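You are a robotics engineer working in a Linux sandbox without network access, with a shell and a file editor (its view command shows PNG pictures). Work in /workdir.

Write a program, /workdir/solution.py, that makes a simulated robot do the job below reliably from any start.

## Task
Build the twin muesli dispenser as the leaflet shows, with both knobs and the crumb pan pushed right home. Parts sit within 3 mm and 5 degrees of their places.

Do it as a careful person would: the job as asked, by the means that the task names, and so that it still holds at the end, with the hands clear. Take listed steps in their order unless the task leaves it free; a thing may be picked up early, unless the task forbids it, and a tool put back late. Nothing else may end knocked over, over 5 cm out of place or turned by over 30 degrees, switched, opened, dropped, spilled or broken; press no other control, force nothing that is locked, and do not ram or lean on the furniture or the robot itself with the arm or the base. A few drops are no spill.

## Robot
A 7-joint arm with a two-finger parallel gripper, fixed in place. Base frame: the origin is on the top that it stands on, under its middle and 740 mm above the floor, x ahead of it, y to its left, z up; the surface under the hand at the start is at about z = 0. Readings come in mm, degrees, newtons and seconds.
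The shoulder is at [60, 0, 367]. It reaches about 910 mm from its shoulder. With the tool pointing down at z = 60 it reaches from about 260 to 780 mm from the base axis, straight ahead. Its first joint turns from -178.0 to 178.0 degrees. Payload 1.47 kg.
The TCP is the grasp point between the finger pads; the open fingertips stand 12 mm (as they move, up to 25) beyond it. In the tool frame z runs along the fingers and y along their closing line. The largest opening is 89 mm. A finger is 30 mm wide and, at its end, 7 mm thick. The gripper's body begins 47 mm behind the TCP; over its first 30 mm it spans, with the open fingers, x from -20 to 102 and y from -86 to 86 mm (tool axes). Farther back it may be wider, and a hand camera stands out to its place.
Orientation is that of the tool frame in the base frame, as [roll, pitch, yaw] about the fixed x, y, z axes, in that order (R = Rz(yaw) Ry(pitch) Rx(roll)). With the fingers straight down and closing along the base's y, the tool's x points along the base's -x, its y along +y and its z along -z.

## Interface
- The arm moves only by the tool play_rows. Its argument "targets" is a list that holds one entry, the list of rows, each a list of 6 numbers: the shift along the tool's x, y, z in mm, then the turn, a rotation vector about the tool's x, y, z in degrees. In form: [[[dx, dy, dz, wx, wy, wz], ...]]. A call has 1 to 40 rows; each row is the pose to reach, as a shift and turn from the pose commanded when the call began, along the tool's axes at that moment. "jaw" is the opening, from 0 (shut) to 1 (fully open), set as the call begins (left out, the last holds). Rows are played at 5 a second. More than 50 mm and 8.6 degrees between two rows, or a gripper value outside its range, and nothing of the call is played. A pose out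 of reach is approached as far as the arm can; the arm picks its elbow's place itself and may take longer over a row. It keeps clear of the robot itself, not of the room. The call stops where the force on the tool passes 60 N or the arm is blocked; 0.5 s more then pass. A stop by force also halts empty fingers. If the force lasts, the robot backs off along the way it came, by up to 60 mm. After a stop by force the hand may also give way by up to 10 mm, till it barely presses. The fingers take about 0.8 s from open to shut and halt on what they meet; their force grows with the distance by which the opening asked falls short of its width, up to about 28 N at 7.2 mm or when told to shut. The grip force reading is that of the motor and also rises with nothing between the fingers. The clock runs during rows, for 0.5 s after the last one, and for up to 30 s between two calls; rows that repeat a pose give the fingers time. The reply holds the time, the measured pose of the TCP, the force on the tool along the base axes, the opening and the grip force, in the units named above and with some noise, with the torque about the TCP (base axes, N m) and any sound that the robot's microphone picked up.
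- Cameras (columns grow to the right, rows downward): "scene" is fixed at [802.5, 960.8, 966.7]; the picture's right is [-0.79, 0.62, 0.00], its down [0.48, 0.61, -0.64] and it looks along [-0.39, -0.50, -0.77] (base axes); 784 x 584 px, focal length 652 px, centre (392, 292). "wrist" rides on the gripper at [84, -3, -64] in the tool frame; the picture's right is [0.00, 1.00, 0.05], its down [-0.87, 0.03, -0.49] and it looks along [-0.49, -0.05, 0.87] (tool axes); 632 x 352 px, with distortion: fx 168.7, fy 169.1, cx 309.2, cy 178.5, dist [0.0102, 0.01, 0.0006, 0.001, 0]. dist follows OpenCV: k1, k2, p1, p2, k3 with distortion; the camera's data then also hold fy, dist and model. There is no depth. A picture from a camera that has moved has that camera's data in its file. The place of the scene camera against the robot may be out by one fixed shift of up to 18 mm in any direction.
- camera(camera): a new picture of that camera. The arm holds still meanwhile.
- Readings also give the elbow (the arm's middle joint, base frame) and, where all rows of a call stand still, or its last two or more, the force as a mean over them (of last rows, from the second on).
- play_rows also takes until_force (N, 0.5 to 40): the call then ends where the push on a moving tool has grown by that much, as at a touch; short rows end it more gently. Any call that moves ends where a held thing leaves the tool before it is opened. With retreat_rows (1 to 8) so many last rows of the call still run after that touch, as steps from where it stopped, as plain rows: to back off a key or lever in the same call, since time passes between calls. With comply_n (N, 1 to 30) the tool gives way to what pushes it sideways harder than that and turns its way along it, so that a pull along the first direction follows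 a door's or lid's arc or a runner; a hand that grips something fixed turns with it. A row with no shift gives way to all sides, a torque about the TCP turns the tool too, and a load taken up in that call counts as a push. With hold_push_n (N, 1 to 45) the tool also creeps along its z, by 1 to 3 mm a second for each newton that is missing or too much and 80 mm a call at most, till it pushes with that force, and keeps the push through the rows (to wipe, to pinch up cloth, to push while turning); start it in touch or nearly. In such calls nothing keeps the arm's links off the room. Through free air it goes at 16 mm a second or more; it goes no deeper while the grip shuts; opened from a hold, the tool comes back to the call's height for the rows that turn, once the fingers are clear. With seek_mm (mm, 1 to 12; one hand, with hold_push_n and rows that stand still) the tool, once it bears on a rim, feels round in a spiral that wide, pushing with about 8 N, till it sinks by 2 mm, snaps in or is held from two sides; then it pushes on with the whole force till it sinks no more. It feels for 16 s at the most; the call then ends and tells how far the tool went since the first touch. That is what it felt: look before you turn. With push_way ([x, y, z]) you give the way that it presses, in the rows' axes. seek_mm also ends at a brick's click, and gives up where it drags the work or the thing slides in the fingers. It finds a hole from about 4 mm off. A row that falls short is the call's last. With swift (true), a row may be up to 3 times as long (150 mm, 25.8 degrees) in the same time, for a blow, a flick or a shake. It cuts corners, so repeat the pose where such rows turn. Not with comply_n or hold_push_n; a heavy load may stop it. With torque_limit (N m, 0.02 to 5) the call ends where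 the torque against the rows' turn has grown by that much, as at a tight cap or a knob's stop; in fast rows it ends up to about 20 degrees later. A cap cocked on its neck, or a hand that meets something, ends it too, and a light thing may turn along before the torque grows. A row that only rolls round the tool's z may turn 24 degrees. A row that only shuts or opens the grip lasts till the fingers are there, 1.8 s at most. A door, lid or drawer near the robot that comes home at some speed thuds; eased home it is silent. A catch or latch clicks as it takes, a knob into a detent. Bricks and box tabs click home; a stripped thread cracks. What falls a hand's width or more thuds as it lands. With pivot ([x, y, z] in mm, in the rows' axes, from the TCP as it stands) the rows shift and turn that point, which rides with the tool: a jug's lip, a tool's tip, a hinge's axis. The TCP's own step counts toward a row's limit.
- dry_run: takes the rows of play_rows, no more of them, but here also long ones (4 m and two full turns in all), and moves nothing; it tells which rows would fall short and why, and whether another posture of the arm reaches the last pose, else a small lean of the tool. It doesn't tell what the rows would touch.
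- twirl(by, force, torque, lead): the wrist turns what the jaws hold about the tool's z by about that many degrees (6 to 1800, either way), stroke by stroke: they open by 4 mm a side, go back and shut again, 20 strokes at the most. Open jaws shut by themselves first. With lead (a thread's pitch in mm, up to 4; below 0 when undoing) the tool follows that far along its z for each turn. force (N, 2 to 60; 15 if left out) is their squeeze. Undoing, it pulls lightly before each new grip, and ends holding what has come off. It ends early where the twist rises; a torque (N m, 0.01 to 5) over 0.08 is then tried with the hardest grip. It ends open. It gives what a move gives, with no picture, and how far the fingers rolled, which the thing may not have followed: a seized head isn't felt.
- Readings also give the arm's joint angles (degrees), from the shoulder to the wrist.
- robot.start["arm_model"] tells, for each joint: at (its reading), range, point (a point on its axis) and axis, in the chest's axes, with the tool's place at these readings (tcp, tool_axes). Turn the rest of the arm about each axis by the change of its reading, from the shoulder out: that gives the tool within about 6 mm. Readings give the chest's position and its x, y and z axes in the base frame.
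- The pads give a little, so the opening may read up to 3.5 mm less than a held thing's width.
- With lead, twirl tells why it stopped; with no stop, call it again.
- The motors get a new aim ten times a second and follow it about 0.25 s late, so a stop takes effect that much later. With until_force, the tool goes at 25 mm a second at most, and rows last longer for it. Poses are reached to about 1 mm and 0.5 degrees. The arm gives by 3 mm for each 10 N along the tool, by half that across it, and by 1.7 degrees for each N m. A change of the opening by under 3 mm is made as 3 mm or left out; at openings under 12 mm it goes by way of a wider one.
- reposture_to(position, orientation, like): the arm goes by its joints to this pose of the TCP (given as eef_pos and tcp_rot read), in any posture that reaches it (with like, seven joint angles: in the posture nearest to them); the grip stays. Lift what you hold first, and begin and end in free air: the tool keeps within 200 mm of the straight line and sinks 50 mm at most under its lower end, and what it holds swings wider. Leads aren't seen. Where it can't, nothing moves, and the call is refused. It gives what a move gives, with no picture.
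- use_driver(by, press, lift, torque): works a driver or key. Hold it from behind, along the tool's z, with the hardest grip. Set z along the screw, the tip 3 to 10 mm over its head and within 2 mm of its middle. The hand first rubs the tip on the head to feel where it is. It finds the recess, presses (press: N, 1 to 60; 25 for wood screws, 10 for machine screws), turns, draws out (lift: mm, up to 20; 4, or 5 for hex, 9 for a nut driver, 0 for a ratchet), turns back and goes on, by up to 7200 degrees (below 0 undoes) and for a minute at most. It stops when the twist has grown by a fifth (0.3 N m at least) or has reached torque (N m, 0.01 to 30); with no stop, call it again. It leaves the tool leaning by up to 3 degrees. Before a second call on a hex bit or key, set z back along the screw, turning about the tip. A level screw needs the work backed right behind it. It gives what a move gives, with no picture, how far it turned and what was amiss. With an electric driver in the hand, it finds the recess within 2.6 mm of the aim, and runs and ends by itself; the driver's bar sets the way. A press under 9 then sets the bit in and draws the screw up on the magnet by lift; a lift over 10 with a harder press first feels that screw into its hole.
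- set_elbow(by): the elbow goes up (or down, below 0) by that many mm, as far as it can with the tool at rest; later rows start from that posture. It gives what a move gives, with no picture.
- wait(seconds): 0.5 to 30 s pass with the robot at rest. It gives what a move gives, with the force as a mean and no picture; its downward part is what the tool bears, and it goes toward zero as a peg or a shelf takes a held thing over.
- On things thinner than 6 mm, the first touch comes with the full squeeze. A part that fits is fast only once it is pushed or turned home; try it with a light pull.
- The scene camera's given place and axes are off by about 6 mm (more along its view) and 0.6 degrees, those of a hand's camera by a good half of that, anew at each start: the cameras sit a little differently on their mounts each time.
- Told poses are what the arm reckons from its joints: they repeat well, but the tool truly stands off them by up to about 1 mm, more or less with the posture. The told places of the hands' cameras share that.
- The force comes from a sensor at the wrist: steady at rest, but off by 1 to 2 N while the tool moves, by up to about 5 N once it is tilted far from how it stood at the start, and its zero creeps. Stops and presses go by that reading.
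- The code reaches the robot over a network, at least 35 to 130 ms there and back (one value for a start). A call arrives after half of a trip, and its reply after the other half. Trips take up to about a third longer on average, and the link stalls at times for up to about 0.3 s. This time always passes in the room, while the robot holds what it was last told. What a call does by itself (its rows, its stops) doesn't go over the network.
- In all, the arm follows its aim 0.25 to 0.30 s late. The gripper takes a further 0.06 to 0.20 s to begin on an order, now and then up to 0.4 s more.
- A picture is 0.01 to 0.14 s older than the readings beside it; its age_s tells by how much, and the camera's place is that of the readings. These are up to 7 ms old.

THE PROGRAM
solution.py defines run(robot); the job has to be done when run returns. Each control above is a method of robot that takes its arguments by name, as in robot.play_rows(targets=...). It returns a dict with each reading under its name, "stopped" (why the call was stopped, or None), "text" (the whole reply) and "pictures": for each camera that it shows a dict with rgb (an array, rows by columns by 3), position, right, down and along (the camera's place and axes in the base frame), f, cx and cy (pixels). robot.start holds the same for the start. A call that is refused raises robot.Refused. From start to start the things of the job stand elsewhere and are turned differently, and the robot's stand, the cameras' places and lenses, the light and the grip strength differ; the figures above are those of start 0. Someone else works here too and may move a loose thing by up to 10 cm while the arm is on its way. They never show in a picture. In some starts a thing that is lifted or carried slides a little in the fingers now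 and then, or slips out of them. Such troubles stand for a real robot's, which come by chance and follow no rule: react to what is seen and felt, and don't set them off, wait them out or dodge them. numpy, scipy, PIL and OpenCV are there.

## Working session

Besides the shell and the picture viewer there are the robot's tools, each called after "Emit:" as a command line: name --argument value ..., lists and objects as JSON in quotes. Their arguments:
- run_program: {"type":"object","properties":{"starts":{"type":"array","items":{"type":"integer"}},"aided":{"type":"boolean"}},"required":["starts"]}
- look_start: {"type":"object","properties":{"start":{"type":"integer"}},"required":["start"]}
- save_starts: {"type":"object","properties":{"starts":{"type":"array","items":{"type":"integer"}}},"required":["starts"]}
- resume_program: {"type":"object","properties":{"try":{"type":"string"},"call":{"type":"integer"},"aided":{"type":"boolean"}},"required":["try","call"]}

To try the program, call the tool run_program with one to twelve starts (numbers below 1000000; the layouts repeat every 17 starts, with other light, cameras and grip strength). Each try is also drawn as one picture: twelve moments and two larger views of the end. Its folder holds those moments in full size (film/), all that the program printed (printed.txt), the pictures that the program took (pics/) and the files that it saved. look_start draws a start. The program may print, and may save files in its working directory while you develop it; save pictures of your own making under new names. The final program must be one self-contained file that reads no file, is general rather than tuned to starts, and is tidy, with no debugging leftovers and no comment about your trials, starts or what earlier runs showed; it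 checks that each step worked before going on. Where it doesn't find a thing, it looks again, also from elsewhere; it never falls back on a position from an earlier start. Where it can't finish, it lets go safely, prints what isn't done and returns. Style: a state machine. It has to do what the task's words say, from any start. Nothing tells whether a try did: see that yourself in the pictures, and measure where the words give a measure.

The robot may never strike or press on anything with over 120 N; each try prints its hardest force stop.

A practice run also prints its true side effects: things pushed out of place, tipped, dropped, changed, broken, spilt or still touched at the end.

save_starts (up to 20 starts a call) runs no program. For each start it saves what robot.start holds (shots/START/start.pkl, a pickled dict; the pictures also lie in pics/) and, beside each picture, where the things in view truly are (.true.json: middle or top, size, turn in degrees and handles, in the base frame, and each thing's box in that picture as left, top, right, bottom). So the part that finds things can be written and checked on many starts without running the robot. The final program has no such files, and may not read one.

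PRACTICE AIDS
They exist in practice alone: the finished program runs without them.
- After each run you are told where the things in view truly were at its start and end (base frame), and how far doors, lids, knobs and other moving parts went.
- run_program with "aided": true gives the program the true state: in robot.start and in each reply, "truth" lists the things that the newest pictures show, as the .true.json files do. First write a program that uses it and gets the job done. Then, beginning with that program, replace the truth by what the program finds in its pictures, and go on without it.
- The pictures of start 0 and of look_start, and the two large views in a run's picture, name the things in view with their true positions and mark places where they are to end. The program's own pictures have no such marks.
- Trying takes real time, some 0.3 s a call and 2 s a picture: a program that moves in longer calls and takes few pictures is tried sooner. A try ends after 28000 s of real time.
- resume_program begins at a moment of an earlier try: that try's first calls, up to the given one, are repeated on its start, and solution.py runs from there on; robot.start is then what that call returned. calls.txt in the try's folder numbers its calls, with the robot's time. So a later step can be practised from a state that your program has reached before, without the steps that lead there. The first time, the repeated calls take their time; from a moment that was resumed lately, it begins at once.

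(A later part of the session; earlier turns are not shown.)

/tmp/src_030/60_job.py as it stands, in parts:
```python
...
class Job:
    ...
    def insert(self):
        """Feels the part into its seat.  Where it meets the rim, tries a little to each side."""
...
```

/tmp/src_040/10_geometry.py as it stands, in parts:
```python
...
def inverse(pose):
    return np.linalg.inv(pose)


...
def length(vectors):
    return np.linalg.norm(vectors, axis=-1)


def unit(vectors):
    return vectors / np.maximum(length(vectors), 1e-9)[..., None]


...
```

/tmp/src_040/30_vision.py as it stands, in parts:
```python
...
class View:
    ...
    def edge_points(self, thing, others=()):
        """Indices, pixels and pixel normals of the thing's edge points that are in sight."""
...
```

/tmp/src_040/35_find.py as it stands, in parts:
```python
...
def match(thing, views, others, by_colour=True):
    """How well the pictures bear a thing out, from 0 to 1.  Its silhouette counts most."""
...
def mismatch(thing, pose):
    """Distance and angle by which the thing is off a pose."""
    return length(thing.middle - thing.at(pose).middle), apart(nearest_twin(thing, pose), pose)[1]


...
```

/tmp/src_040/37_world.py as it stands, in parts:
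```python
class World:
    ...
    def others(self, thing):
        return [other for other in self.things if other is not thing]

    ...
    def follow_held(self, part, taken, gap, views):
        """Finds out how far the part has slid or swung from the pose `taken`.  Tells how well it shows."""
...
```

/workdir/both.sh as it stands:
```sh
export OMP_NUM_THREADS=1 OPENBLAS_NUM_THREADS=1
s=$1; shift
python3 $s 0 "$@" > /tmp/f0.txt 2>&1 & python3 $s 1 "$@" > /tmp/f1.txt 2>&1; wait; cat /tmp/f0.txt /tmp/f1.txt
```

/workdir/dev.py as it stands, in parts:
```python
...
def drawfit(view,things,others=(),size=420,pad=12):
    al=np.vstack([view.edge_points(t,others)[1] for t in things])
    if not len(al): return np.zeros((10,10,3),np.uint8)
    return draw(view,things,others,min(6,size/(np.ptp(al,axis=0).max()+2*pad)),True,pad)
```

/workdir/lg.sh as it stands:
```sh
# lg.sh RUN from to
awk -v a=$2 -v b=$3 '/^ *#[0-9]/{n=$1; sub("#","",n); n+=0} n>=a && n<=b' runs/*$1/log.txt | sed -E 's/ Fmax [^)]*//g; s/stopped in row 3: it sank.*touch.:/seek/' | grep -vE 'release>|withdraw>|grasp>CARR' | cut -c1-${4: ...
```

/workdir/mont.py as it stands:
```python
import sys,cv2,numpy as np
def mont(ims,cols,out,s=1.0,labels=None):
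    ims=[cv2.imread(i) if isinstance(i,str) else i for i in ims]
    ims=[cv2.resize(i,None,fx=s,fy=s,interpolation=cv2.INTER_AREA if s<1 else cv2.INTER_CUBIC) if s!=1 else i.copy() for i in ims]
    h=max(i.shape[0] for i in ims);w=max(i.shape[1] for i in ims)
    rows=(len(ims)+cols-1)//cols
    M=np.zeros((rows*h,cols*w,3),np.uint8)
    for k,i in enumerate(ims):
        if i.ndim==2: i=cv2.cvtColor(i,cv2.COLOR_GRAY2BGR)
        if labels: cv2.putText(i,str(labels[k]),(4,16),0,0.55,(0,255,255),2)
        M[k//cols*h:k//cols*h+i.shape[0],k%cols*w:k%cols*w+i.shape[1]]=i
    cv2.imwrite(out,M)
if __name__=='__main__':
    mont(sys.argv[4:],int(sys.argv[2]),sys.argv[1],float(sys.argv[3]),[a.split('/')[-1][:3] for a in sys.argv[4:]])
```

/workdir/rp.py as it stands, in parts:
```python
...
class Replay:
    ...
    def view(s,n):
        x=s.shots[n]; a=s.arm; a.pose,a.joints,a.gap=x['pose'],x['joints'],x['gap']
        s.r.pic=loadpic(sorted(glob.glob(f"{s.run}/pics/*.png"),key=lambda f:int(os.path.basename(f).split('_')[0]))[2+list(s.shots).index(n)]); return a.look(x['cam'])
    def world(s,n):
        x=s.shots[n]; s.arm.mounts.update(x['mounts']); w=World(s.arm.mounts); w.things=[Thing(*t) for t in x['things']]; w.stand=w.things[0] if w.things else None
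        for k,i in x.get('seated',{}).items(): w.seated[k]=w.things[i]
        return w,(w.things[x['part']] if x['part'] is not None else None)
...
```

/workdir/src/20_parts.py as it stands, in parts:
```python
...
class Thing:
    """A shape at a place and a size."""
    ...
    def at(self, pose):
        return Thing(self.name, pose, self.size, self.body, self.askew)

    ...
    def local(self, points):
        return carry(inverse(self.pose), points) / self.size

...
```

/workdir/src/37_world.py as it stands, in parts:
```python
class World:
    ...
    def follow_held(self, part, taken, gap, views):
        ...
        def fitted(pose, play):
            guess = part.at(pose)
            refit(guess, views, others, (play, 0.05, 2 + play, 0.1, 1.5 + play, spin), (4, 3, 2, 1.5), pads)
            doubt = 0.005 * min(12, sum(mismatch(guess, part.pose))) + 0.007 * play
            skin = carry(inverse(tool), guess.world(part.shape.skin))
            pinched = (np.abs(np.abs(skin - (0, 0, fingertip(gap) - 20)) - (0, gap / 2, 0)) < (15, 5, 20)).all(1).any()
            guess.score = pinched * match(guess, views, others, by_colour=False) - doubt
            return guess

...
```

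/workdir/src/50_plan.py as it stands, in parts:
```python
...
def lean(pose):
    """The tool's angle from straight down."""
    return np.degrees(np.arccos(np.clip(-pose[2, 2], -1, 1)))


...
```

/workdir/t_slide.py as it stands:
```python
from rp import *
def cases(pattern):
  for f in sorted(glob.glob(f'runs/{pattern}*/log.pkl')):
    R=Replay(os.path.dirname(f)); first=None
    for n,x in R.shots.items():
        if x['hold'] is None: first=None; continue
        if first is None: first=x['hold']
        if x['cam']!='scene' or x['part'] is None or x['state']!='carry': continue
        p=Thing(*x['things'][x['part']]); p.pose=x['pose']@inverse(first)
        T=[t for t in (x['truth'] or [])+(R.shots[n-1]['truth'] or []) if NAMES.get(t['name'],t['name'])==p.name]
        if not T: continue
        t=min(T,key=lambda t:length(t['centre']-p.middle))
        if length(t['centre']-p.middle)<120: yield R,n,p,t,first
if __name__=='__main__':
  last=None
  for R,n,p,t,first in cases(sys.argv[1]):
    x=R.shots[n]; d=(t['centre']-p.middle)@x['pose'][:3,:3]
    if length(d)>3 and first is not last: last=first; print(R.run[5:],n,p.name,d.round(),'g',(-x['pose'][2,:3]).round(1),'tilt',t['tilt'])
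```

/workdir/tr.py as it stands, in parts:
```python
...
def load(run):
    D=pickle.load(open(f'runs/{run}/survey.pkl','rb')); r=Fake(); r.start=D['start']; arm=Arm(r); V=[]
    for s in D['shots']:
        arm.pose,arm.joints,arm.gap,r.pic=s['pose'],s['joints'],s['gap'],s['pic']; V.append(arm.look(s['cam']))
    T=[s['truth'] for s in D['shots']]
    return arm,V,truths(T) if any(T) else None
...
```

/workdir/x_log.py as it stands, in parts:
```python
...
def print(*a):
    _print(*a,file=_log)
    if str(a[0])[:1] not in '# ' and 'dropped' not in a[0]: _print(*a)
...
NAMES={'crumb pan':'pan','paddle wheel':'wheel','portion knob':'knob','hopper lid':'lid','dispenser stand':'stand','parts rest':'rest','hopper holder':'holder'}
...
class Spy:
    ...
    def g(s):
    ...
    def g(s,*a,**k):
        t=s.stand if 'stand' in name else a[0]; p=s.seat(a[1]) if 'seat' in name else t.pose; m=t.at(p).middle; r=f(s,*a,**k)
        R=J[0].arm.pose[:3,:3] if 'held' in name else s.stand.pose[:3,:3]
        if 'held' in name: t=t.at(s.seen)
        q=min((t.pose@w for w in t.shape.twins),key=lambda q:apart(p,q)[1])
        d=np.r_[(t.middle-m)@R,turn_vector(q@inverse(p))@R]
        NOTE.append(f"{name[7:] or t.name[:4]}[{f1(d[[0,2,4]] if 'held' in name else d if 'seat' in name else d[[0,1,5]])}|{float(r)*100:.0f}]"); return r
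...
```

```bash
cd /workdir && export OMP_NUM_THREADS=1 OPENBLAS_NUM_THREADS=1; python3 t_slide.py '0[34]' | awk '{$1="";$2="";print}' | sort | sed 's/  */ /g; s/\. / /g; s/\.\]/]/g' | paste - - | cut -c1-170; grep -n -A22 "^def refit" src/*.py | cut -d- -f3-; grep -n -A22 "^def match" src/*.py | cut -d- -f3-
```

```text
 chute [ 1 -0 -3] g [0.5 0 0.9] tilt 1	 chute [ 1 1 10] g [0 0 1] tilt 2
 chute [ 2 0 -3] g [0.3 0 1 ] tilt 0	 chute [ 3 -0 5] g [-0.3 0 1 ] tilt 5
 chute [-1 0 5] g [-0.3 -0 1 ] tilt 1	 chute [-1 0 7] g [-0.3 -0 1 ] tilt 1
 granola tag [ 0 -0 4] g [-0 0 1] tilt 0	 granola tag [ 2 -0 -4] g [-0.5 0 0.9] tilt 93
 hopper [-0 -0 3] g [-0 -0 1] tilt 0	 hopper [-0 -2 24] g [0 0 1] tilt 2
 hopper [-0 0 4] g [0 0 1] tilt 0	 hopper [-1 -0 3] g [-0 -0 1] tilt 1
 hopper [-18 -1 54] g [-0 -0 1] tilt 143	 hopper [-3 -1 3] g [-0.7 -0 0.7] tilt 1
 hopper [-48 -0 16] g [0.5 0 0.9] tilt 28	 hopper [0 0 5] g [-0 0 1] tilt 1
 hopper [36 0 89] g [-0.3 0 1 ] tilt 174	 hopper [47 1 71] g [-0 0 1] tilt 167
 knob [-0 0 -3] g [-0 0.3 1 ] tilt 92	 knob [-1 -1 -4] g [0.2 0.3 1 ] tilt 90
 knob [0 1 4] g [-0 -0 1] tilt 84	 lid [-2 -0 -4] g [-0.7 -0 0.7] tilt 43
 lid [-3 0 4] g [-0.7 0 0.7] tilt 0	 lid [-4 1 4] g [-0.7 0 0.7] tilt 0
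 lid [-5 -0 4] g [-0.7 -0 0.7] tilt 0	 muesli tag [ 2 1 -3] g [-0 0 1] tilt 7
 muesli tag [ 3 -0 -3] g [-0.9 0 0.5] tilt 1	 muesli tag [-0 -0 5] g [-0 0 1] tilt 1
 muesli tag [1 1 6] g [-0 0 1] tilt 0	 muesli tag [3 1 0] g [ 0.6 -0 0.8] tilt 8
 pan [ 1 -1 -4] g [-0 -0 1] tilt 1	 pan [-1 -1 7] g [-0 -0 1] tilt 1
 pan [-3 -1 -0] g [-0 -0 1] tilt 0	 pan [-3 0 -0] g [ 0 -0 1] tilt 0
 wheel [ 2 -1 -4] g [0.3 0 1 ] tilt 72	 wheel [-5 -0 1] g [ 0 -0 1] tilt 90
src/35_find.py:30:def refit(thing, views, others, spreads, reaches, axes=SAME):
    """Fits a thing's pose.  `spreads` are along and about `axes`, then for its size."""
    pose, size, pivot = thing.pose, thing.size, shift(*thing.middle - axes[:3, 3]) @ axes

    def apply(values):
        thing.pose = pivot @ nudge(values) @ inverse(pivot) @ pose
        thing.size = size + values[6:].sum()

    fit_edges([(thing, view) for view in views], others, apply, spreads, reaches)


def match(thing, views, others, by_colour=True):
    """How well the pictures bear a thing out, from 0 to 1.  Its silhouette counts most."""
    edges, weights, colours = [[0]], [[8]], []
    for view in views:
        index, pixels, normals = view.edge_points(thing, others)
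        if len(index):
            points = thing.shape.outline.points[index]
            edges.append(view.edge_strength(pixels, normals))
            inner = thing.body.hides(points, 2 * points - thing.local(view.eye))
            weights.append(np.where(inner, 0.35, 1) * (1 - 0.75 * view.glare(pixels)))
        if thing.shape.hue and by_colour:
            points = thing.world(thing.shape.core)
src/35_find.py:41:def match(thing, views, others, by_colour=True):
    """How well the pictures bear a thing out, from 0 to 1.  Its silhouette counts most."""
    edges, weights, colours = [[0]], [[8]], []
    for view in views:
        index, pixels, normals = view.edge_points(thing, others)
        if len(index):
            points = thing.shape.outline.points[index]
            edges.append(view.edge_strength(pixels, normals))
            inner = thing.body.hides(points, 2 * points - thing.local(view.eye))
            weights.append(np.where(inner, 0.35, 1) * (1 - 0.75 * view.glare(pixels)))
        if thing.shape.hue and by_colour:
            points = thing.world(thing.shape.core)
            points = points[view.sees(points, [other for other in others if other is not thing])]
            hues = sample(view.hue(thing.shape.hue), view.project(points)[0]) / 255
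            colours.append(hues.sum() / (len(points) + 5))
    # Glare washes colours out, so the best views decide.
    colour = ramp(np.mean(sorted(colours)[-3:]), -0.05, 0.28) if colours else 1
    return np.average(np.concatenate(edges), weights=np.concatenate(weights)) * colour


def lettering(tag, views, others):
    """How much paler a tag is along its writing than along the same strip of its lower half."""
    contrasts, weights = [0], [0.05]
```

```bash
cd /workdir && export OMP_NUM_THREADS=1 OPENBLAS_NUM_THREADS=1; cat > /tmp/t.py <<'EOF'
import sys; sys.path.insert(0,'/workdir')
from rp import *
ims=[]
for run,n in (('043_start80',598),('043_start115',587)):
    R=Replay(run); w,p=R.world(n-1); V=[R.view(n-1),R.view(n)]; q=p.at(p.pose); o=w.others(p)
    w.follow_held(p,p.pose,R.arm.gap,V)
    for t in (q,p):
        print(run,[round(match(t,v,o,False),2) for v in ([V[0]],[V[1]],V)],[len(v.edge_points(t,o)[0]) for v in V])
        ims+=[drawfit(v,[t],o,380) for v in V]
mont(ims,4,'v/a.png')
EOF
python3 /tmp/t.py
```

```text
043_start80 [np.float64(0.3), np.float64(0.0), np.float64(0.3)] [215, 0]
043_start80 [np.float64(0.43), np.float64(0.0), np.float64(0.43)] [198, 0]
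043_start115 [np.float64(0.4), np.float64(0.0), np.float64(0.4)] [217, 0]
043_start115 [np.float64(0.49), np.float64(0.0), np.float64(0.49)] [212, 0]
```

View /workdir/v/a.png

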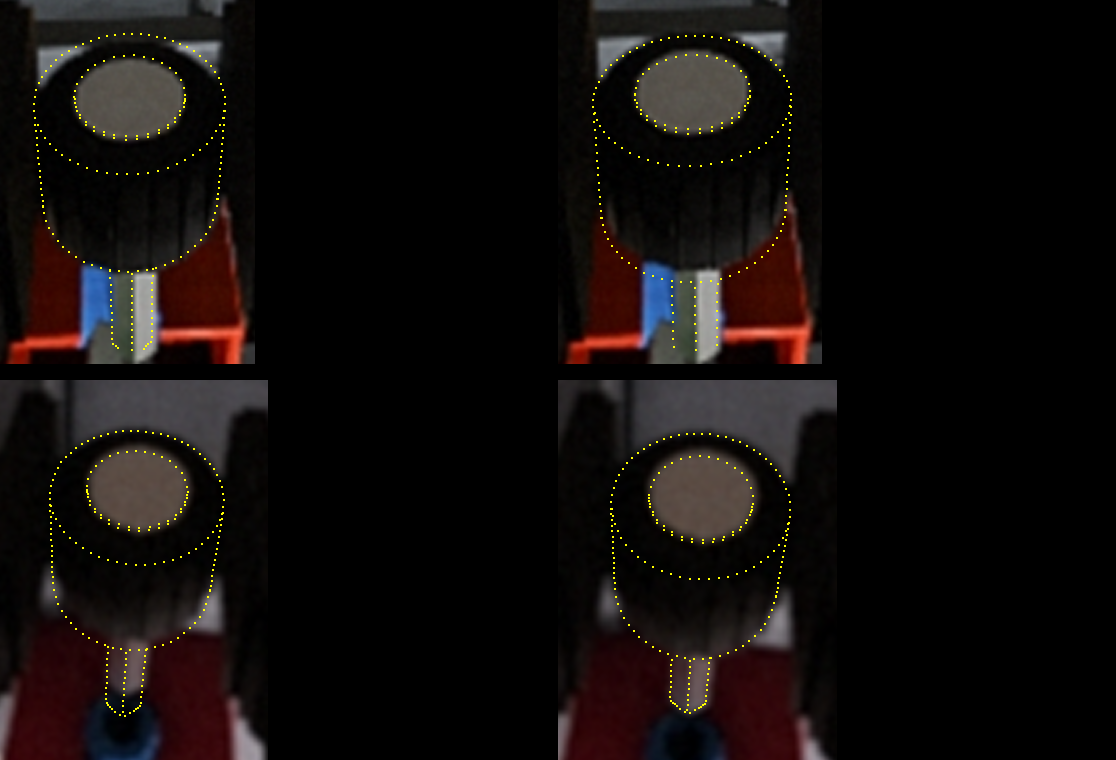

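```bash
cd /workdir && cat > t_hb.py <<'EOF'
from t_slide import *
import dev
k=int(sys.argv[1]); out=[]; C=[]
_refit=dev.refit
def rf(t,v,o,sp,*a): _refit(t,v,o,sp,*a); C.append((t,sp[0]))
dev.refit=rf
runs=[os.path.basename(os.path.dirname(f)) for f in sorted(glob.glob('runs/0[34]*/log.pkl'))]
for run in [r for r in runs if r>='035' and r[:3]!='041'][k::2]:
    for R,n,p,t,first in cases(run):
        w,q=R.world(n-1); q.pose=p.pose; V=[R.view(n-1),R.view(n)]; o=w.others(q); C.clear(); m0=match(q,V,o,False)
        w.follow_held(q,p.pose,R.arm.gap,V)
        rows=[(m0,0,0,0,length(t['centre']-p.middle),0,1)]+[(match(g,V,o,False),*mismatch(g,p.pose),play,length(t['centre']-g.middle),(p.middle-g.middle)[2],g.score>0) for g,play in C]
        out.append((run,n,p.name,np.array(rows,float)))
    pickle.dump(out,open(f'/tmp/hb{k}.pkl','wb'))
EOF
sh both.sh t_hb.py
```

```text
Still running in the background as job /tmp/bash_jobs.1000/19142b8f1a1f (pid 15788).
```

```bash
cd /workdir && cat /tmp/bash_jobs.1000/19142b8f1a1f/stdout | tail -5; cat > /tmp/t.py <<'EOF'
import pickle,numpy as np
from collections import Counter
D=sum((pickle.load(open(f'/tmp/hb{k}.pkl','rb')) for k in (0,1)),[]); print(len(D))
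def ev(slope,cap,up,pl,show=False):
    E=[];bad=[]
    for run,n,name,r in D:
        c=r[1:]; s=c[:,0]*c[:,6]-slope*np.minimum(cap,c[:,1]+c[:,2])-pl*c[:,3]-up*np.clip(-c[:,5]-1,0,4); b=c[s.argmax()]
        e=b[4] if s.max()>max(.22,r[0,0]) and max(b[1:3])>1.3 else r[0,4]; E.append(min(e,10))
        if e>3: bad.append((name.split()[-1],run[:3]+run[9:],n,round(e,1),round(r[0,4],1)))
    print(slope,cap,up,pl,'mean',np.mean(E).round(3),len(bad),dict(Counter(b[0] for b in bad)))
    if show: print(*[f'{a} {b}#{c} {d}/{e};' for a,b,c,d,e in sorted(bad)])
ev(.005,12,0,.007,1)
for a in [(.01,12,0,.007),(.01,8,0,.007),(.005,12,.02,.007),(.005,12,.03,.014),(.008,12,.02,.014),(.015,8,.02,.014),(1,12,0,0)]: ev(*a)
ev(.008,12,.02,.014,1)
EOF
python3 /tmp/t.py
```

```text
729
0.005 12 0 0.007 mean 1.29 30 {'tag': 7, 'hopper': 10, 'lid': 3, 'wheel': 1, 'pan': 3, 'knob': 4, 'chute': 2}
chute 03998#321 3.2/1.3; chute 04382#340 3.1/3.1; hopper 03672#704 5.6/1.3; hopper 03676#788 6.1/23.0; hopper 03676#854 3.8/23.5; hopper 03676#931 3.8/23.1; hopper 03776#153 5.1/96.5; hopper 03776#159 5.4/97.7; hopper 03976#796 57.1/57.1; hopper 04076#156 5.6/85.0; hopper 04076#160 7.7/84.5; hopper 04076#163 6.4/84.8; knob 043115#587 4.5/1.6; knob 04379#495 4.1/0.8; knob 04380#598 4.4/0.2; knob 04382#571 7.6/2.4; lid 03776#266 4.5/4.6; lid 03776#272 6.1/4.6; lid 03868#134 3.5/1.9; pan 03681#104 4.5/1.8; pan 04076#76 3.5/3.5; pan 04076#80 3.4/3.4; tag 03560#363 3.7/3.7; tag 03560#366 4.2/3.7; tag 03672#265 13.4/1.7; tag 04074#181 5.4/1.5; tag 04278#219 4.1/4.1; tag 04278#222 3.9/3.9; tag 04380#147 5.8/5.8; wheel 03993#666 3.1/9.0;
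0.01 12 0 0.007 mean 1.29 30 {'pan': 3, 'tag': 9, 'hopper': 11, 'lid': 3, 'wheel': 1, 'knob': 2, 'chute': 1}
0.01 8 0 0.007 mean 1.258 28 {'pan': 3, 'tag': 9, 'hopper': 10, 'lid': 3, 'wheel': 1, 'knob': 1, 'chute': 1}
0.005 12 0.02 0.007 mean 1.284 29 {'tag': 7, 'hopper': 10, 'lid': 3, 'wheel': 1, 'pan': 3, 'knob': 3, 'chute': 2}
0.005 12 0.03 0.014 mean 1.286 28 {'pan': 4, 'tag': 7, 'hopper': 10, 'lid': 3, 'wheel': 1, 'knob': 1, 'chute': 2}
0.008 12 0.02 0.014 mean 1.284 29 {'pan': 3, 'tag': 9, 'hopper': 11, 'lid': 3, 'wheel': 1, 'knob': 1, 'chute': 1}
0.015 8 0.02 0.014 mean 1.298 31 {'pan': 3, 'tag': 9, 'hopper': 12, 'lid': 3, 'wheel': 1, 'knob': 2, 'chute': 1}
1 12 0 0 mean 1.668 72 {'pan': 3, 'tag': 9, 'hopper': 22, 'wheel': 20, 'chute': 8, 'lid': 8, 'knob': 2}
0.008 12 0.02 0.014 mean 1.284 29 {'pan': 3, 'tag': 9, 'hopper': 11, 'lid': 3, 'wheel': 1, 'knob': 1, 'chute': 1}
chute 04382#340 3.1/3.1; hopper 03676#788 6.1/23.0; hopper 03676#854 3.8/23.5; hopper 03676#931 3.8/23.1; hopper 03776#153 5.1/96.5; hopper 03776#159 97.7/97.7; hopper 03976#796 57.1/57.1; hopper 03976#799 10.5/10.5; hopper 04076#156 5.6/85.0; hopper 04076#160 84.5/84.5; hopper 04076#163 84.8/84.8; hopper 043115#819 4.4/4.7; knob 04093#719 3.7/3.7; lid 03776#266 4.5/4.6; lid 03776#272 6.1/4.6; lid 03868#134 3.5/1.9; pan 03560#226 3.1/3.1; pan 04076#76 3.5/3.5; pan 04076#80 3.4/3.4; tag 03560#363 3.7/3.7; tag 03560#366 3.7/3.7; tag 03876#198 4.6/4.6; tag 03876#201 5.1/5.1; tag 04074#181 5.4/1.5; tag 04278#219 4.1/4.1; tag 04278#222 3.9/3.9; tag 04380#147 5.8/5.8; tag 04380#150 5.4/5.4; wheel 03993#666 3.1/9.0;
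```

```bash
cd /workdir && sed -i '/^ev(/d; /^for a in/d' /tmp/t.py && cat >> /tmp/t.py <<'EOF'
for a in [(.008,8,0,.007),(.008,8,.02,.007),(.008,8,.02,.011),(.007,10,.02,.01),(.01,7,.02,.009),(.006,11,.03,.012),(.008,9,.02,.009)]: ev(*a)
EOF
python3 /tmp/t.py
```

```text
729
0.008 8 0 0.007 mean 1.275 29 {'pan': 3, 'tag': 8, 'hopper': 10, 'lid': 3, 'wheel': 1, 'knob': 3, 'chute': 1}
0.008 8 0.02 0.007 mean 1.269 28 {'pan': 3, 'tag': 8, 'hopper': 10, 'lid': 3, 'wheel': 1, 'knob': 2, 'chute': 1}
0.008 8 0.02 0.011 mean 1.259 26 {'pan': 3, 'tag': 8, 'hopper': 10, 'lid': 3, 'wheel': 1, 'chute': 1}
0.007 10 0.02 0.01 mean 1.271 29 {'pan': 4, 'tag': 9, 'hopper': 10, 'lid': 3, 'wheel': 1, 'chute': 2}
0.01 7 0.02 0.009 mean 1.258 27 {'pan': 3, 'tag': 9, 'hopper': 10, 'lid': 3, 'wheel': 1, 'chute': 1}
0.006 11 0.03 0.012 mean 1.259 26 {'pan': 4, 'tag': 6, 'hopper': 10, 'lid': 3, 'wheel': 1, 'chute': 2}
0.008 9 0.02 0.009 mean 1.254 27 {'pan': 3, 'tag': 9, 'hopper': 10, 'lid': 3, 'wheel': 1, 'chute': 1}
```

```bash
cd /workdir && cat > /tmp/e.py <<'EOF'
import sys; sys.path.insert(0,'/workdir'); from ed import *
sub(WORLD,'''            doubt = 0.005 * min(12, sum(mismatch(guess, part.pose))) + 0.007 * play
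''','''            change = min(8, *(sum(mismatch(guess, known)) for known in (part.pose, taken)))
            rise = np.clip((guess.middle - part.at(taken).middle)[2] - 1, 0, 4)
            doubt = 0.008 * change + 0.02 * rise + 0.01 * play
''')
EOF
python3 /tmp/e.py; cat build.py; python3 build.py x_log.py
```

```text
import glob,sys
s='\n\n'.join(open(f).read() for f in sorted(glob.glob('/workdir/src/*.py'))+sys.argv[1:])
open('/workdir/solution.py','w').write(s); compile(s,'s','exec'); print(len(s.splitlines()),'lines')
2538 lines
```

Emit:
run_program --starts '[83,84,85,86]' --aided true

```text
start 83: the program ran to its end; ended at 1702 s after 1082 calls; force stops 0; side effects: none; picture: runs/044_start83/film.png
truly, at the start (base frame, mm): crumb pan middle [475.0, -279.0, 12.0], turned 22.0 degrees; muesli tag middle [283.0, -403.0, 22.0], turned -122.0 degrees; chute middle [-79.0, -355.0, 40.0], turned 89.0 degrees; paddle wheel middle [177.0, -301.0, 14.0], turned 56.0 degrees; portion knob middle [238.0, -437.0, 16.0], turned 41.0 degrees; hopper middle [27.0, -311.0, 76.0], turned -178.0 degrees; hopper lid middle [137.0, -485.0, 11.0], turned -45.0 degrees; granola tag middle [666.0, -155.0, 22.0], turned -132.0 degrees; chute middle [496.0, -8.0, 40.0], turned 95.0 degrees; paddle wheel middle [584.0, -92.0, 14.0], turned 39.0 degrees; portion knob middle [612.0, -197.0, 16.0], turned 43.0 degrees; hopper middle [655.0, 5.0, 67.0], turned -20.0 degrees; hopper lid middle [838.0, -34.0, 11.0], turned 84.0 degrees; dispenser stand middle [338.0, -146.0, 61.0], turned 34.0 degrees; leaflet middle [494.0, 302.0, 138.0], turned 34.0 degrees; hopper holder middle [596.0, 67.0, 6.0], turned 36.0 degrees
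truly, at the end (base frame, mm): crumb pan middle [335.0, -142.0, 22.0], turned 34.0 degrees; muesli tag middle [248.0, -235.0, 139.0], turned -146.0 degrees; chute middle [277.0, -175.0, 139.0], turned -147.0 degrees; paddle wheel middle [386.0, -101.0, 146.0], turned -147.0 degrees; portion knob middle [395.0, -115.0, 145.0], turned 33.0 degrees; hopper middle [386.0, -101.0, 244.0], turned -146.0 degrees; hopper lid middle [386.0, -101.0, 326.0], turned -146.0 degrees; granola tag middle [454.0, -96.0, 139.0], turned -146.0 degrees; chute middle [387.0, -101.0, 139.0], turned 34.0 degrees; paddle wheel middle [275.0, -174.0, 146.0], turned -147.0 degrees; portion knob middle [284.0, -187.0, 145.0], turned 33.0 degrees; hopper middle [276.0, -175.0, 244.0], turned 33.0 degrees; hopper lid middle [277.0, -174.0, 326.0], turned -146.0 degrees
CARRY: the stand or the part has shifted
CARRY: the stand or the part has shifted
LOWER: the hopper does not go in
LOWER: the hopper does not go in
CARRY: the stand or the part has shifted
CARRY: the stand or the part has shifted
GRASP: stopped in row 6: the held thing left the tool; the commanded pose is now the measured one
GRASP: stopped in row 4: the held thing left the tool; the commanded pose is now the measured one
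The dispenser is built.
END left wheel[-1.9,2.2,1.5;-1,0] left lid[-0.2,1,2.8;0,0] right lid[-1.1,0.9,2.8;0,0] mem 794

start 84: the program ran to its end; ended at 1054 s after 813 calls; force stops 0; side effects: none; picture: runs/044_start84/film.png
truly, at the start (base frame, mm): crumb pan middle [558.0, 70.0, 18.0], turned 51.0 degrees; muesli tag middle [485.0, -71.0, 28.0], turned -113.0 degrees; chute middle [323.0, 295.0, 47.0], turned -59.0 degrees; paddle wheel middle [211.0, 26.0, 20.0], turned 53.0 degrees; portion knob middle [443.0, -136.0, 22.0], turned 68.0 degrees; hopper middle [265.0, -254.0, 74.0], turned 132.0 degrees; hopper lid middle [319.0, -153.0, 16.0], turned -40.0 degrees; granola tag middle [733.0, 247.0, 28.0], turned -138.0 degrees; chute middle [812.0, 303.0, 47.0], turned -106.0 degrees; paddle wheel middle [601.0, 351.0, 20.0], turned 40.0 degrees; portion knob middle [655.0, 237.0, 22.0], turned 43.0 degrees; hopper middle [668.0, 592.0, 74.0], turned 22.0 degrees; hopper lid middle [754.0, 404.0, 16.0], turned 32.0 degrees; dispenser stand middle [439.0, 190.0, 68.0], turned 52.0 degrees; leaflet middle [442.0, 662.0, 141.0], turned 53.0 degrees
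truly, at the end (base frame, mm): crumb pan middle [435.0, 194.0, 28.0], turned 52.0 degrees; muesli tag middle [378.0, 75.0, 148.0], turned -129.0 degrees; chute middle [389.0, 144.0, 148.0], turned -129.0 degrees; paddle wheel middle [472.0, 250.0, 155.0], turned -128.0 degrees; portion knob middle [485.0, 240.0, 155.0], turned 52.0 degrees; hopper middle [473.0, 250.0, 256.0], turned -128.0 degrees; hopper lid middle [389.0, 144.0, 340.0], turned 51.0 degrees; granola tag middle [537.0, 276.0, 148.0], turned -128.0 degrees; chute middle [473.0, 250.0, 148.0], turned 52.0 degrees; paddle wheel middle [387.0, 145.0, 155.0], turned 51.0 degrees; portion knob middle [400.0, 135.0, 155.0], turned 51.0 degrees; hopper middle [388.0, 144.0, 256.0], turned 51.0 degrees; hopper lid middle [473.0, 250.0, 340.0], turned 51.0 degrees
The dispenser is built.
END left wheel[0.4,2.8,1;-1,0] mem 772

start 85: the program ran to its end; ended at 1106 s after 831 calls; force stops 0; side effects: none; picture: runs/044_start85/film.png
truly, at the start (base frame, mm): crumb pan middle [487.0, 317.0, 18.0], turned 94.0 degrees; muesli tag middle [508.0, 535.0, 29.0], turned -99.0 degrees; chute middle [187.0, 66.0, 48.0], turned 81.0 degrees; paddle wheel middle [311.0, 96.0, 20.0], turned 88.0 degrees; portion knob middle [404.0, -4.0, 22.0], turned -13.0 degrees; hopper middle [279.0, -138.0, 76.0], turned 178.0 degrees; hopper lid middle [491.0, 124.0, 16.0], turned -84.0 degrees; granola tag middle [454.0, -48.0, 29.0], turned 166.0 degrees; chute middle [152.0, 374.0, 48.0], turned -112.0 degrees; paddle wheel middle [370.0, 565.0, 20.0], turned 113.0 degrees; portion knob middle [471.0, 473.0, 22.0], turned 86.0 degrees; hopper middle [364.0, 784.0, 76.0], turned 178.0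 degrees; hopper lid middle [526.0, 645.0, 16.0], turned 0.0 degrees; dispenser stand middle [300.0, 313.0, 70.0], turned 84.0 degrees; parts rest middle [476.0, 512.0, 11.0], turned 86.0 degrees
truly, at the end (base frame, mm): crumb pan middle [292.0, 314.0, 28.0], turned 84.0 degrees; muesli tag middle [308.0, 180.0, 151.0], turned -96.0 degrees; chute middle [293.0, 384.0, 151.0], turned 84.0 degrees; paddle wheel middle [292.0, 383.0, 158.0], turned -96.0 degrees; portion knob middle [294.0, 244.0, 158.0], turned 84.0 degrees; hopper middle [292.0, 383.0, 261.0], turned -96.0 degrees; hopper lid middle [292.0, 382.0, 347.0], turned -96.0 degrees; granola tag middle [335.0, 441.0, 151.0], turned 84.0 degrees; chute middle [279.0, 246.0, 151.0], turned -96.0 degrees; paddle wheel middle [278.0, 246.0, 158.0], turned 84.0 degrees; portion knob middle [309.0, 382.0, 158.0], turned 84.0 degrees; hopper middle [279.0, 246.0, 261.0], turned -96.0 degrees; hopper lid middle [278.0, 246.0, 347.0], turned 84.0 degrees
The dispenser is built.
END left lid[0.7,2,2.1;0,0] right lid[-1.1,1.7,2.1;0,0] mem 716

start 86: the program ran to its end; ended at 752 s after 436 calls; force stops 0; side effects: none; picture: runs/044_start86/film.png
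truly, at the start (base frame, mm): crumb pan middle [521.0, 262.0, 10.0], turned 84.0 degrees; muesli tag middle [511.0, 504.0, 21.0], turned 98.0 degrees; chute middle [145.0, 339.0, 39.0], turned 88.0 degrees; paddle wheel middle [396.0, 54.0, 13.0], turned 83.0 degrees; portion knob middle [474.0, 2.0, 14.0], turned 95.0 degrees; hopper middle [225.0, -8.0, 76.0], turned -89.0 degrees; hopper lid middle [385.0, -168.0, 9.0], turned 120.0 degrees; granola tag middle [508.0, 59.0, 21.0], turned 66.0 degrees; chute middle [256.0, 613.0, 39.0], turned 76.0 degrees; paddle wheel middle [418.0, 533.0, 13.0], turned 81.0 degrees; portion knob middle [506.0, 421.0, 14.0], turned 99.0 degrees; hopper middle [371.0, 763.0, 67.0], turned 2.0 degrees; hopper lid middle [542.0, 678.0, 9.0], turned 35.0 degrees; dispenser stand middle [336.0, 313.0, 61.0], turned 84.0 degrees; parts rest middle [512.0, 472.0, 4.0], turned 91.0 degrees; hopper holder middle [225.0, -8.0, 4.0], turned 91.0 degrees
truly, at the end (base frame, mm): crumb pan middle [331.0, 314.0, 20.0], turned 84.0 degrees; muesli tag middle [348.0, 184.0, 140.0], turned 85.0 degrees; chute middle [145.0, 339.0, 39.0], turned 88.0 degrees; paddle wheel middle [396.0, 54.0, 13.0], turned 83.0 degrees; portion knob middle [474.0, 2.0, 14.0], turned 95.0 degrees; hopper middle [225.0, -8.0, 76.0], turned -89.0 degrees; hopper lid middle [385.0, -168.0, 9.0], turned 120.0 degrees; granola tag middle [333.0, 368.0, 8.0], turned 101.0 degrees; chute middle [256.0, 613.0, 39.0], turned 76.0 degrees; paddle wheel middle [36.0, 342.0, 13.0], turned 180.0 degrees; portion knob middle [457.0, -81.0, 8.0], turned 90.0 degrees; hopper middle [371.0, 763.0, 67.0], turned 2.0 degrees; hopper lid middle [507.0, 216.0, 9.0], turned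 -135.0 degrees
CARRY: the held thing left the tool; the commanded pose is now the measured one
CHOOSE: there is no way to take the granola tag
Not fitted: granola tag, left chute, right chute, left wheel, right wheel, left knob, right knob, left hopper, right hopper, left lid, right lid
END mem 850
```

```bash
cd /workdir; sh lg.sh 044_start86 100 1000 190; export OMP_NUM_THREADS=1; python3 - <<'EOF'
import pickle
L=pickle.load(open('/workdir/runs/044_start86/log.pkl','rb')); last=None
for s in L['shots']:
    x=[(t['centre'],t['yaw'],t['tilt']) for t in s['truth'] or [] if t['name']=='granola tag']
    if x and x!=last: last=x; print(s['n'],s['state'],s['cam'],s['pose'][:3,3].round(),x)
EOF
```

```text
#111 push>CHEC  stand[0.2,1.1,0|49] creep(1.6)
#113 check>CHOO  stand[-0.4,-0.7,0|71] seated[0.9,-1.3,1.4,1.5,-0.2,0.3|55]
#113 choose>APPR == park lid cost 56 w22 lean 45,45  cpu19
#125 approach>GRAS  lid[0,-0.1,0|85] lid[-0.1,0,0|73] lid[-0.1,0,0.1|74]
#138 carry>LOWE  held[-0.5,0.5,-0.1|65] stand[-0.3,-0.2,-0.1|67] held[0.7,-0.7,-0.4|75] stand[0.4,-0.3,0.1|65]
#155 lower>RELE  creep(-1.3)
#161 check>RECO  lid[-0.2,0.1,0.1|82]
#162 recover>CHOO  
#162 choose>APPR == muesli tag cost 1 w4 lean 0,0 
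#176 approach>GRAS  mues[-0.1,0,-0.1|42] mues[-0.1,0.1,0.2|54] mues[0,-0.1,0.3|65]
#186 carry>LOWE  held[0,-0.7,0.1|66] stand[-0.2,-0.1,0.1|72] held[0,-0.3,0.5|60] stand[0.1,-0.1,0|71] stand[-0.1,0,0|71]
#221 lower>RELE  creep(0.1) centre(0.6,-0.6,-0.7,-0.6,0.6,0)
#260 steady>WITH  sway -3.2/[2] centre(0.6,-0.6,-0.6,-0.6,0.1) sway 4.7/[4] centre(0.7,-0.7,-0.6,0.4,0.1) sway -0.9/[0]
#265 check>CHOO  stand[0,0.1,0|72] seated[0.5,0,0.4,0.4,-0.6,-0.3|63]
#265 choose>APPR == granola tag cost 1 w4 lean 0,0 
#275 approach>GRAS  gran[0,0,0|50] gran[0.2,-0.1,0.4|63] gran[0,0,0|61]
    #279 reposture_to the held thing left the tool; the commanded pose is now the measured o {'heard': 'thud, thud'} F [-3.8, 4.7, -0.9] 
#279 carry>None  
CARRY: the held thing left the tool; the commanded pose is now the measured one
#280 recover>SEAR  
#311 search>CHOO wheel:1mm|36 wheel:1mm|48 hopper:2mm|48 knob:1mm|45 hopper:1mm|43 granola tag:11mm|41 missing []  cpu38
#311 choose>APPR == park wheel cost 1 w56 lean 0,0  cpu82
#323 approach>GRAS  whee[-0.1,0.2,-0.2|50] whee[-0.2,0.2,-0.1|61] whee[-1.2,0,0.3|67]
#334 carry>LOWE  held[0.6,0.9,-2.6|51] stand[0.1,0.2,-0.2|71] held[0,0.2,1.2|50] stand[-0.1,0.1,0|69]
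#349 lower>RELE  creep(0.8)
#355 check>RECO  whee[0.2,1.8,0.1|71]
#356 recover>CHOO  
#356 choose>APPR == park knob cost 15 w31 lean 15,15  cpu99
#370 approach>GRAS  knob[0,0,0.2|41] knob[-0.3,0.5,-0.1|55] knob[-0.2,0.2,-0.2|51]
#380 carry>LOWE  held[0.1,-0.4,-0.5|51] stand[0.1,0.1,0|69] held[0.1,-0.3,-0.5|51] stand[-0.1,-0.1,0|70]
#396 lower>RELE  creep(-0.2)
#402 check>RECO  knob[0,-0.1,0|73]
#403 recover>CHOO  
#403 choose>None   cpu75
CHOOSE: there is no way to take the granola tag
#403 recover>SEAR  
#434 search>CHOO wheel:1mm|47 hopper:2mm|46 hopper:1mm|44 missing ['granola tag']  cpu55
#434 choose>FINI  
Not fitted: granola tag, left chute, right chute, left wheel, right wheel, left knob, right knob, left hopper, right hopper, left lid, right lid
#435 finish>DONE  
END mem 850
2 survey scene [278. 308. 360.] [([508.0, 59.0, 21.0], 66.0, 0)]
284 search wrist [361.  -1. 340.] [([333.0, 368.0, 8.0], 101.0, 90)]
```

View /workdir/runs/044_start86/film.png

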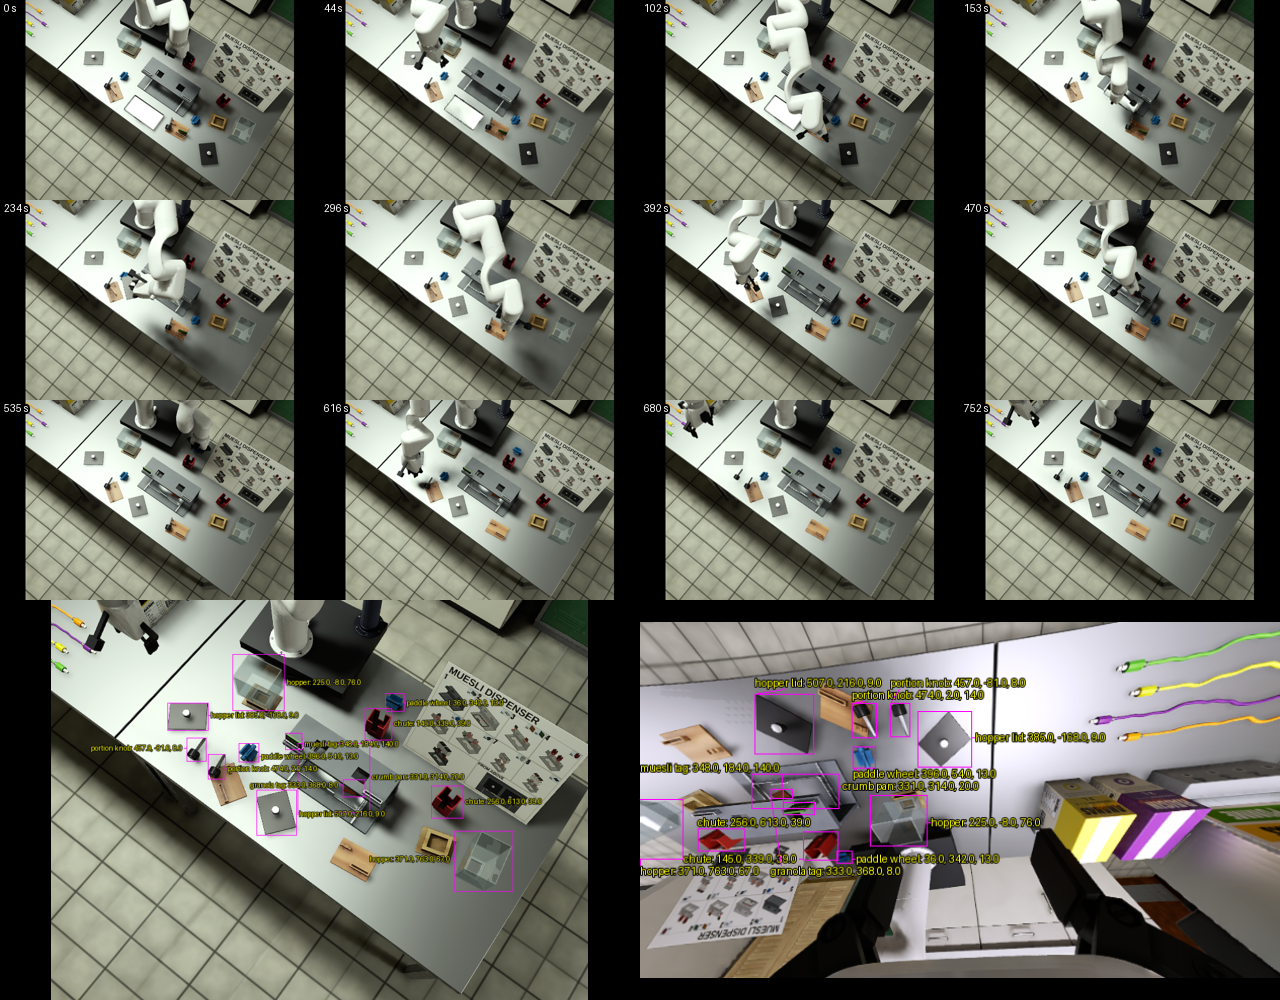

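```bash
cd /workdir && export OMP_NUM_THREADS=1; cat > t_drops2.py <<'EOF'
from rp import *
import re
tot=0
for f in sorted(glob.glob('runs/0[234]*/log.txt')):
    run=os.path.dirname(f)
    if run[5:8]<'024' or not os.path.exists(run+'/log.pkl'): continue
    txt=open(f).read()
    if 'survey>' not in txt: continue
    tot+=1; ns=[(int(m[1]),m[2]) for m in re.finditer(r'#(\d+) (\w+) .*held thing left',txt)]
    if not ns: continue
    S=pickle.load(open(run+'/log.pkl','rb'))['shots']; o=[]
    for n,k in ns:
        b=[s for s in S if s['n']<n][-1]
        if b['part'] is None: continue
        name=b['things'][b['part']][0]; st=Thing(*b['things'][0]); oth=[Thing(*t).middle for i,t in enumerate(b['things']) if t[0]==name and i!=b['part']]
        T=[t for s in [s for s in S if s['n']>n][:12] for t in s['truth'] or [] if NAMES.get(t['name'],t['name'])==name and all(length(m-t['centre'])>8 for m in oth)]
        o.append(f"{name.split()[-1]}/{k[0]}"+(str(st.local(T[min(3,len(T)-1)]['centre']).round().astype(int)).replace('  ',' ') if T else '?'))
    print(run[5:8],run[14:],'OK' if 'is built' in txt else 'FAIL',*o)
print(tot)
EOF
python3 t_drops2.py | cut -c1-170
```

```text
024 37 FAIL tag/p[-431 -150  16]
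030 56 OK tag/p[-175 -183  8]
031 66 OK pan/r[  5 -153  24]
034 51 FAIL tag/r[ 41 -111  8]
034 55 FAIL lid/p[ 347 -195  18]
035 59 FAIL chute/p[-140 205  23]
035 60 FAIL tag/p[ 279 -272  2]
035 63 FAIL pan/p?
036 71 OK chute/p[-189  43  34]
037 70 OK tag/r[ -9 -108  7]
037 76 FAIL hopper/p?
038 76 FAIL hopper/r[491 43 43]
038 98 FAIL pan/p[ -14 -187  18] pan/p[ -15 -186  18]
039 76 FAIL chute/p[296 137 47] chute/r[213 63 47]
040 76 FAIL hopper/r[-500 -189  74]
040 93 FAIL tag/r[-270 -108  2]
042 75 OK tag/p[ 269 -145  9] tag/p[ -90 -245  3] tag/p[ -88 -236  3]
043 115 OK tag/p[-236 -190  9]
044 83 OK lid/p[-370 -172  17] lid/p[-369 -173  17]
044 86 FAIL tag/r[55 9 16]
64
```

```bash
cd /workdir && grep -n "hopper cost" runs/044_start83/log.txt; awk '/hopper cost/{f=1} /lid cost/{if(f&&c++>=0&&seen)exit} /hopper cost/{seen=1} f' runs/044_start83/log.txt | grep -v "release>\|withdraw>\|recover>" | sed -E 's/ Fmax [0-9.,]+//g; s/stopped in row.*first touch.://' | cut -c1-260 | head -50
```

```text
98:#590 choose>APPR == right hopper cost 2 w3 lean 0,0 
127:#804 choose>APPR == right hopper cost 2 w3 lean 0,0 
136:#848 choose>APPR == left hopper cost 7 w3 lean 0,0 
#590 choose>APPR == right hopper cost 2 w3 lean 0,0 
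#599 approach>GRAS  hopp[-0.1,0,0.1|58] hopp[0,0,0|62] hopp[0,0,0|57]
#602 grasp>CARR gap 2.7 
#610 carry>LOWE  held[0,0.8,-0.1|45] stand[-0.2,0,-0.2|70] held[0,0.5,-0.3|50] stand[-0.1,0,0|70] stand[-0.9,-0.7,-0.2|47]
    #619 play_rows  {'the tool went since the first touch': [-2.5, -0.5, -4.2]} F [0.3, 0.3, 2.7] 
    #648 play_rows  {'the tool went since the first touch': [3.8, -3.2, -4.8]} F [-0.2, 2.3, 2.5] 
    #674 play_rows  {'the tool went since the first touch': [4.0, -3.1, -4.0]} F [-1.2, 2.0, 2.8] 
#679 lower>None  creep(15) SEEK(-2.3,-0.6,-4.1) creep(11) creep(12) creep(11) creep(12) creep(15) SEEK(3.8,-3.2,-5.3) creep(9.3) creep(10) creep(13) creep(15) SEEK(4,-2.9,-4.2) creep(11)
LOWER: the hopper does not go in
#688 carry>LOWE  held[0,0.4,0.5|34] stand[0.8,0.7,0.2|70] held[0,0.1,0.2|33] stand[0.1,-0.1,-0.1|69] stand[1.1,-0.8,-0.5|45] cpu7
    #697 play_rows  {'the tool went since the first touch': [-5.4, 1.6, -3.0]} F [0.3, -0.5, 2.6] 
    #725 play_rows  {'the tool went since the first touch': [4.3, 2.6, -1.3]} F [-1.5, 0.8, 4.8] 
    #753 play_rows  {'the tool went since the first touch': [-4.0, 2.1, -3.8]} F [1.0, -0.4, 4.3] 
#759 lower>None  creep(15) SEEK(-5.2,1.6,-2.8) creep(12) creep(15) creep(13) creep(15) creep(12) SEEK(4.2,2.8,-1.4) creep(11) creep(12) creep(12) creep(12) creep(15) SEEK(-4.1,2.2,-3.6) creep(11)
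LOWER: the hopper does not go in
#765 carry>None  held[0,11,0.3|30] stand[-1.1,0.9,0.6|70]
CARRY: the stand or the part has shifted
#772 carry>None  held[1.6,-11,4.9|36] stand[0.1,0.3,0.1|73]
CARRY: the stand or the part has shifted
#779 carry>LOWE  held[0,-0.5,0|45] stand[-0.1,0.1,0|72] held[0,-0.1,0|42] stand[0.1,0,-0.1|70]
#797 lower>RELE  creep(-0.5)
#803 check>RECO  hopp[-0.2,0.8,0.1|50] cpu9
#804 choose>APPR == right hopper cost 2 w3 lean 0,0 
#819 approach>GRAS  hopp[0,-0.1,0|42] hopp[0.3,-0.3,0.1|39] hopp[0.1,-0.2,-0.1|40] cpu14
#822 grasp>CARR gap 2.7 
#830 carry>LOWE  held[0,0.7,0.1|31] stand[-0.3,-0.1,0|75] held[0,0.7,-0.1|35] stand[0.2,0.1,0|76] stand[-0.1,0,0|76] cpu8
    #840 play_rows  [2.3, 1.5, -13.4]} F [-0.4, 1.2, -0.7] 
#842 lower>RELE  creep(15) SEEK(2.3,1.6,-14) creep(0.7)
#848 check>CHOO  stand[0.1,0.1,0|75] seated[0.8,-0.8,0.5,0.2,0.4,0|45]
#848 choose>APPR == left hopper cost 7 w3 lean 0,0 
#862 approach>GRAS  hopp[0.1,0.2,-0.1|40] hopp[0.5,-0.1,-0.1|40] hopp[0.2,-0.1,0|41] cpu16
#865 grasp>CARR gap 2.7 
#873 carry>LOWE  held[0,4.9,-0.3|41] stand[-0.2,-0.4,0.1|71] held[0,0.5,0.1|44] stand[-0.1,0.1,0|71] stand[-0.9,-0.6,0.1|66]
    #885 play_rows  [1.5, 2.9, -10.8]} F [-0.5, 1.0, -1.5] 
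#887 lower>RELE  creep(12) SEEK(1.6,3.2,-11) creep(1.1)
#893 check>CHOO  stand[0.9,0.4,0|69] seated[0.2,0.3,2,0,0.4,-0.6|39]
```

```bash
cd /workdir && export OMP_NUM_THREADS=1; cat > t_hop.py <<'EOF'
from rp import *
rows=[]
for f in sorted(glob.glob('runs/0[34]*/log.pkl')):
    run=f.split('/')[1]
    if run<sys.argv[2] or run[:3]=='041': continue
    L=pickle.load(open(f,'rb')); S=L['shots']
    for i,s in enumerate(S[:-1]):
        if s['state']=='carry' and S[i-2]['state']=='carry' and s['cam']=='scene' and s['step'] and sys.argv[1] in s['step']:
            C=[c for c in L.get('creeps',[]) if s['n']<c[0]<S[i+1]['n'] and len(c[2])]
            if not C: continue
            st=Thing(*s['things'][0]); Rs=st.pose[:3,:3]; p=Thing(*s['things'][s['part']]); p.pose=s['pose']@inverse(s['hold'])
            # frame: y = closing line towards the part's middle, x = level, on the camera's side
            y=s['pose'][:3,1]*(np.sign((p.middle-s['pose'][:3,3])@s['pose'][:3,1]) if sys.argv[1]=='hopper' else 1); x=unit(s['pose'][:3,0]*(1,1,0)); A=np.array([x,y])
            e=C[-1][2][-1]; T=[t for t in s['truth'] if NAMES.get(t['name'],t['name'])==p.name and length(t['centre']-p.middle)<40]; H=[t for t in s['truth'] if t['name']=='chute' and length((t['centre']-p.middle)[:2])<40]
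            d=A@(Rs@e[:3]); rows.append([*d,e[2]])
            if '-v' in sys.argv and (len(C)>2 or run[:3]=='044'): print(run[:3],run[9:],s['n'],'n',len(C),'first',C[0][2][-1][2].round(),'end',d.round(1),e[2].round(),'lean',round(lean(s['pose'])),*([(A@(T[0]['centre']-p.middle)).round(1),'tilt',T[0]['tilt'],'dyaw',(T[0]['yaw']-H[0]['yaw']+90)%180-90,'ch',(A@(H[0]['centre']-p.middle)).round(1),H[0]['tilt']] if T and H else []))
            rows[-1].append(len(C))
r=np.array(rows); ok=r[r[:,2]<5]; print(len(r),len(ok),'mean',ok.mean(0),'sd',ok.std(0),'tries',np.bincount(r[:,3].astype(int)))
EOF
python3 t_hop.py hopper 033 -v
```

```text
044 83 610 n 11 first 15.0 end [-0.4 -5.9] 11.0 lean 0 [-0.1 -1.2] tilt 1 dyaw 0.0 ch [-1.2  0.5] 0
044 83 688 n 12 first 15.0 end [2.8 1.9] 11.0 lean 0 [ 2.6 -0.4] tilt 3 dyaw -1.0 ch [-0.2  0.1] 0
044 83 830 n 2 first 15.0 end [ 3.5 -0.6] 1.0 lean 0 [-2.3 -1. ] tilt 1 dyaw -1.0 ch [1.  0.4] 0
044 83 873 n 2 first 12.0 end [ 3.  -1.3] 1.0 lean 0 [-0.6  0.3] tilt 1 dyaw -1.0 ch [-0.6  0. ] 0
044 84 658 n 2 first 11.0 end [ 0.8 -0.9] -0.0 lean 0 [ 0.  -0.4] tilt 1 dyaw 0.0 ch [ 0.  -0.4] 0
044 84 704 n 1 first 0.0 end [ 0.1 -0.5] 0.0 lean 30 [-1.1 -0.6] tilt 0 dyaw -1.0 ch [ 1.  -1.9] 0
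044 85 678 n 1 first 0.0 end [-0.4  0.6] 0.0 lean 0 [0.8 0.1] tilt 0 dyaw 1.0 ch [ 1.8 -0.5] 0
044 85 724 n 1 first 1.0 end [ 0.  -0.5] 1.0 lean 30 [-0.8 -0.4] tilt 0 dyaw 0.0 ch [-0.7  0.6] 0
54 46 mean [ 0.41 -0.02  0.    1.48] sd [1.31 0.87 2.37 0.5 ] tries [ 0 30 22  0  0  0  0  0  0  0  0  1  1]
```

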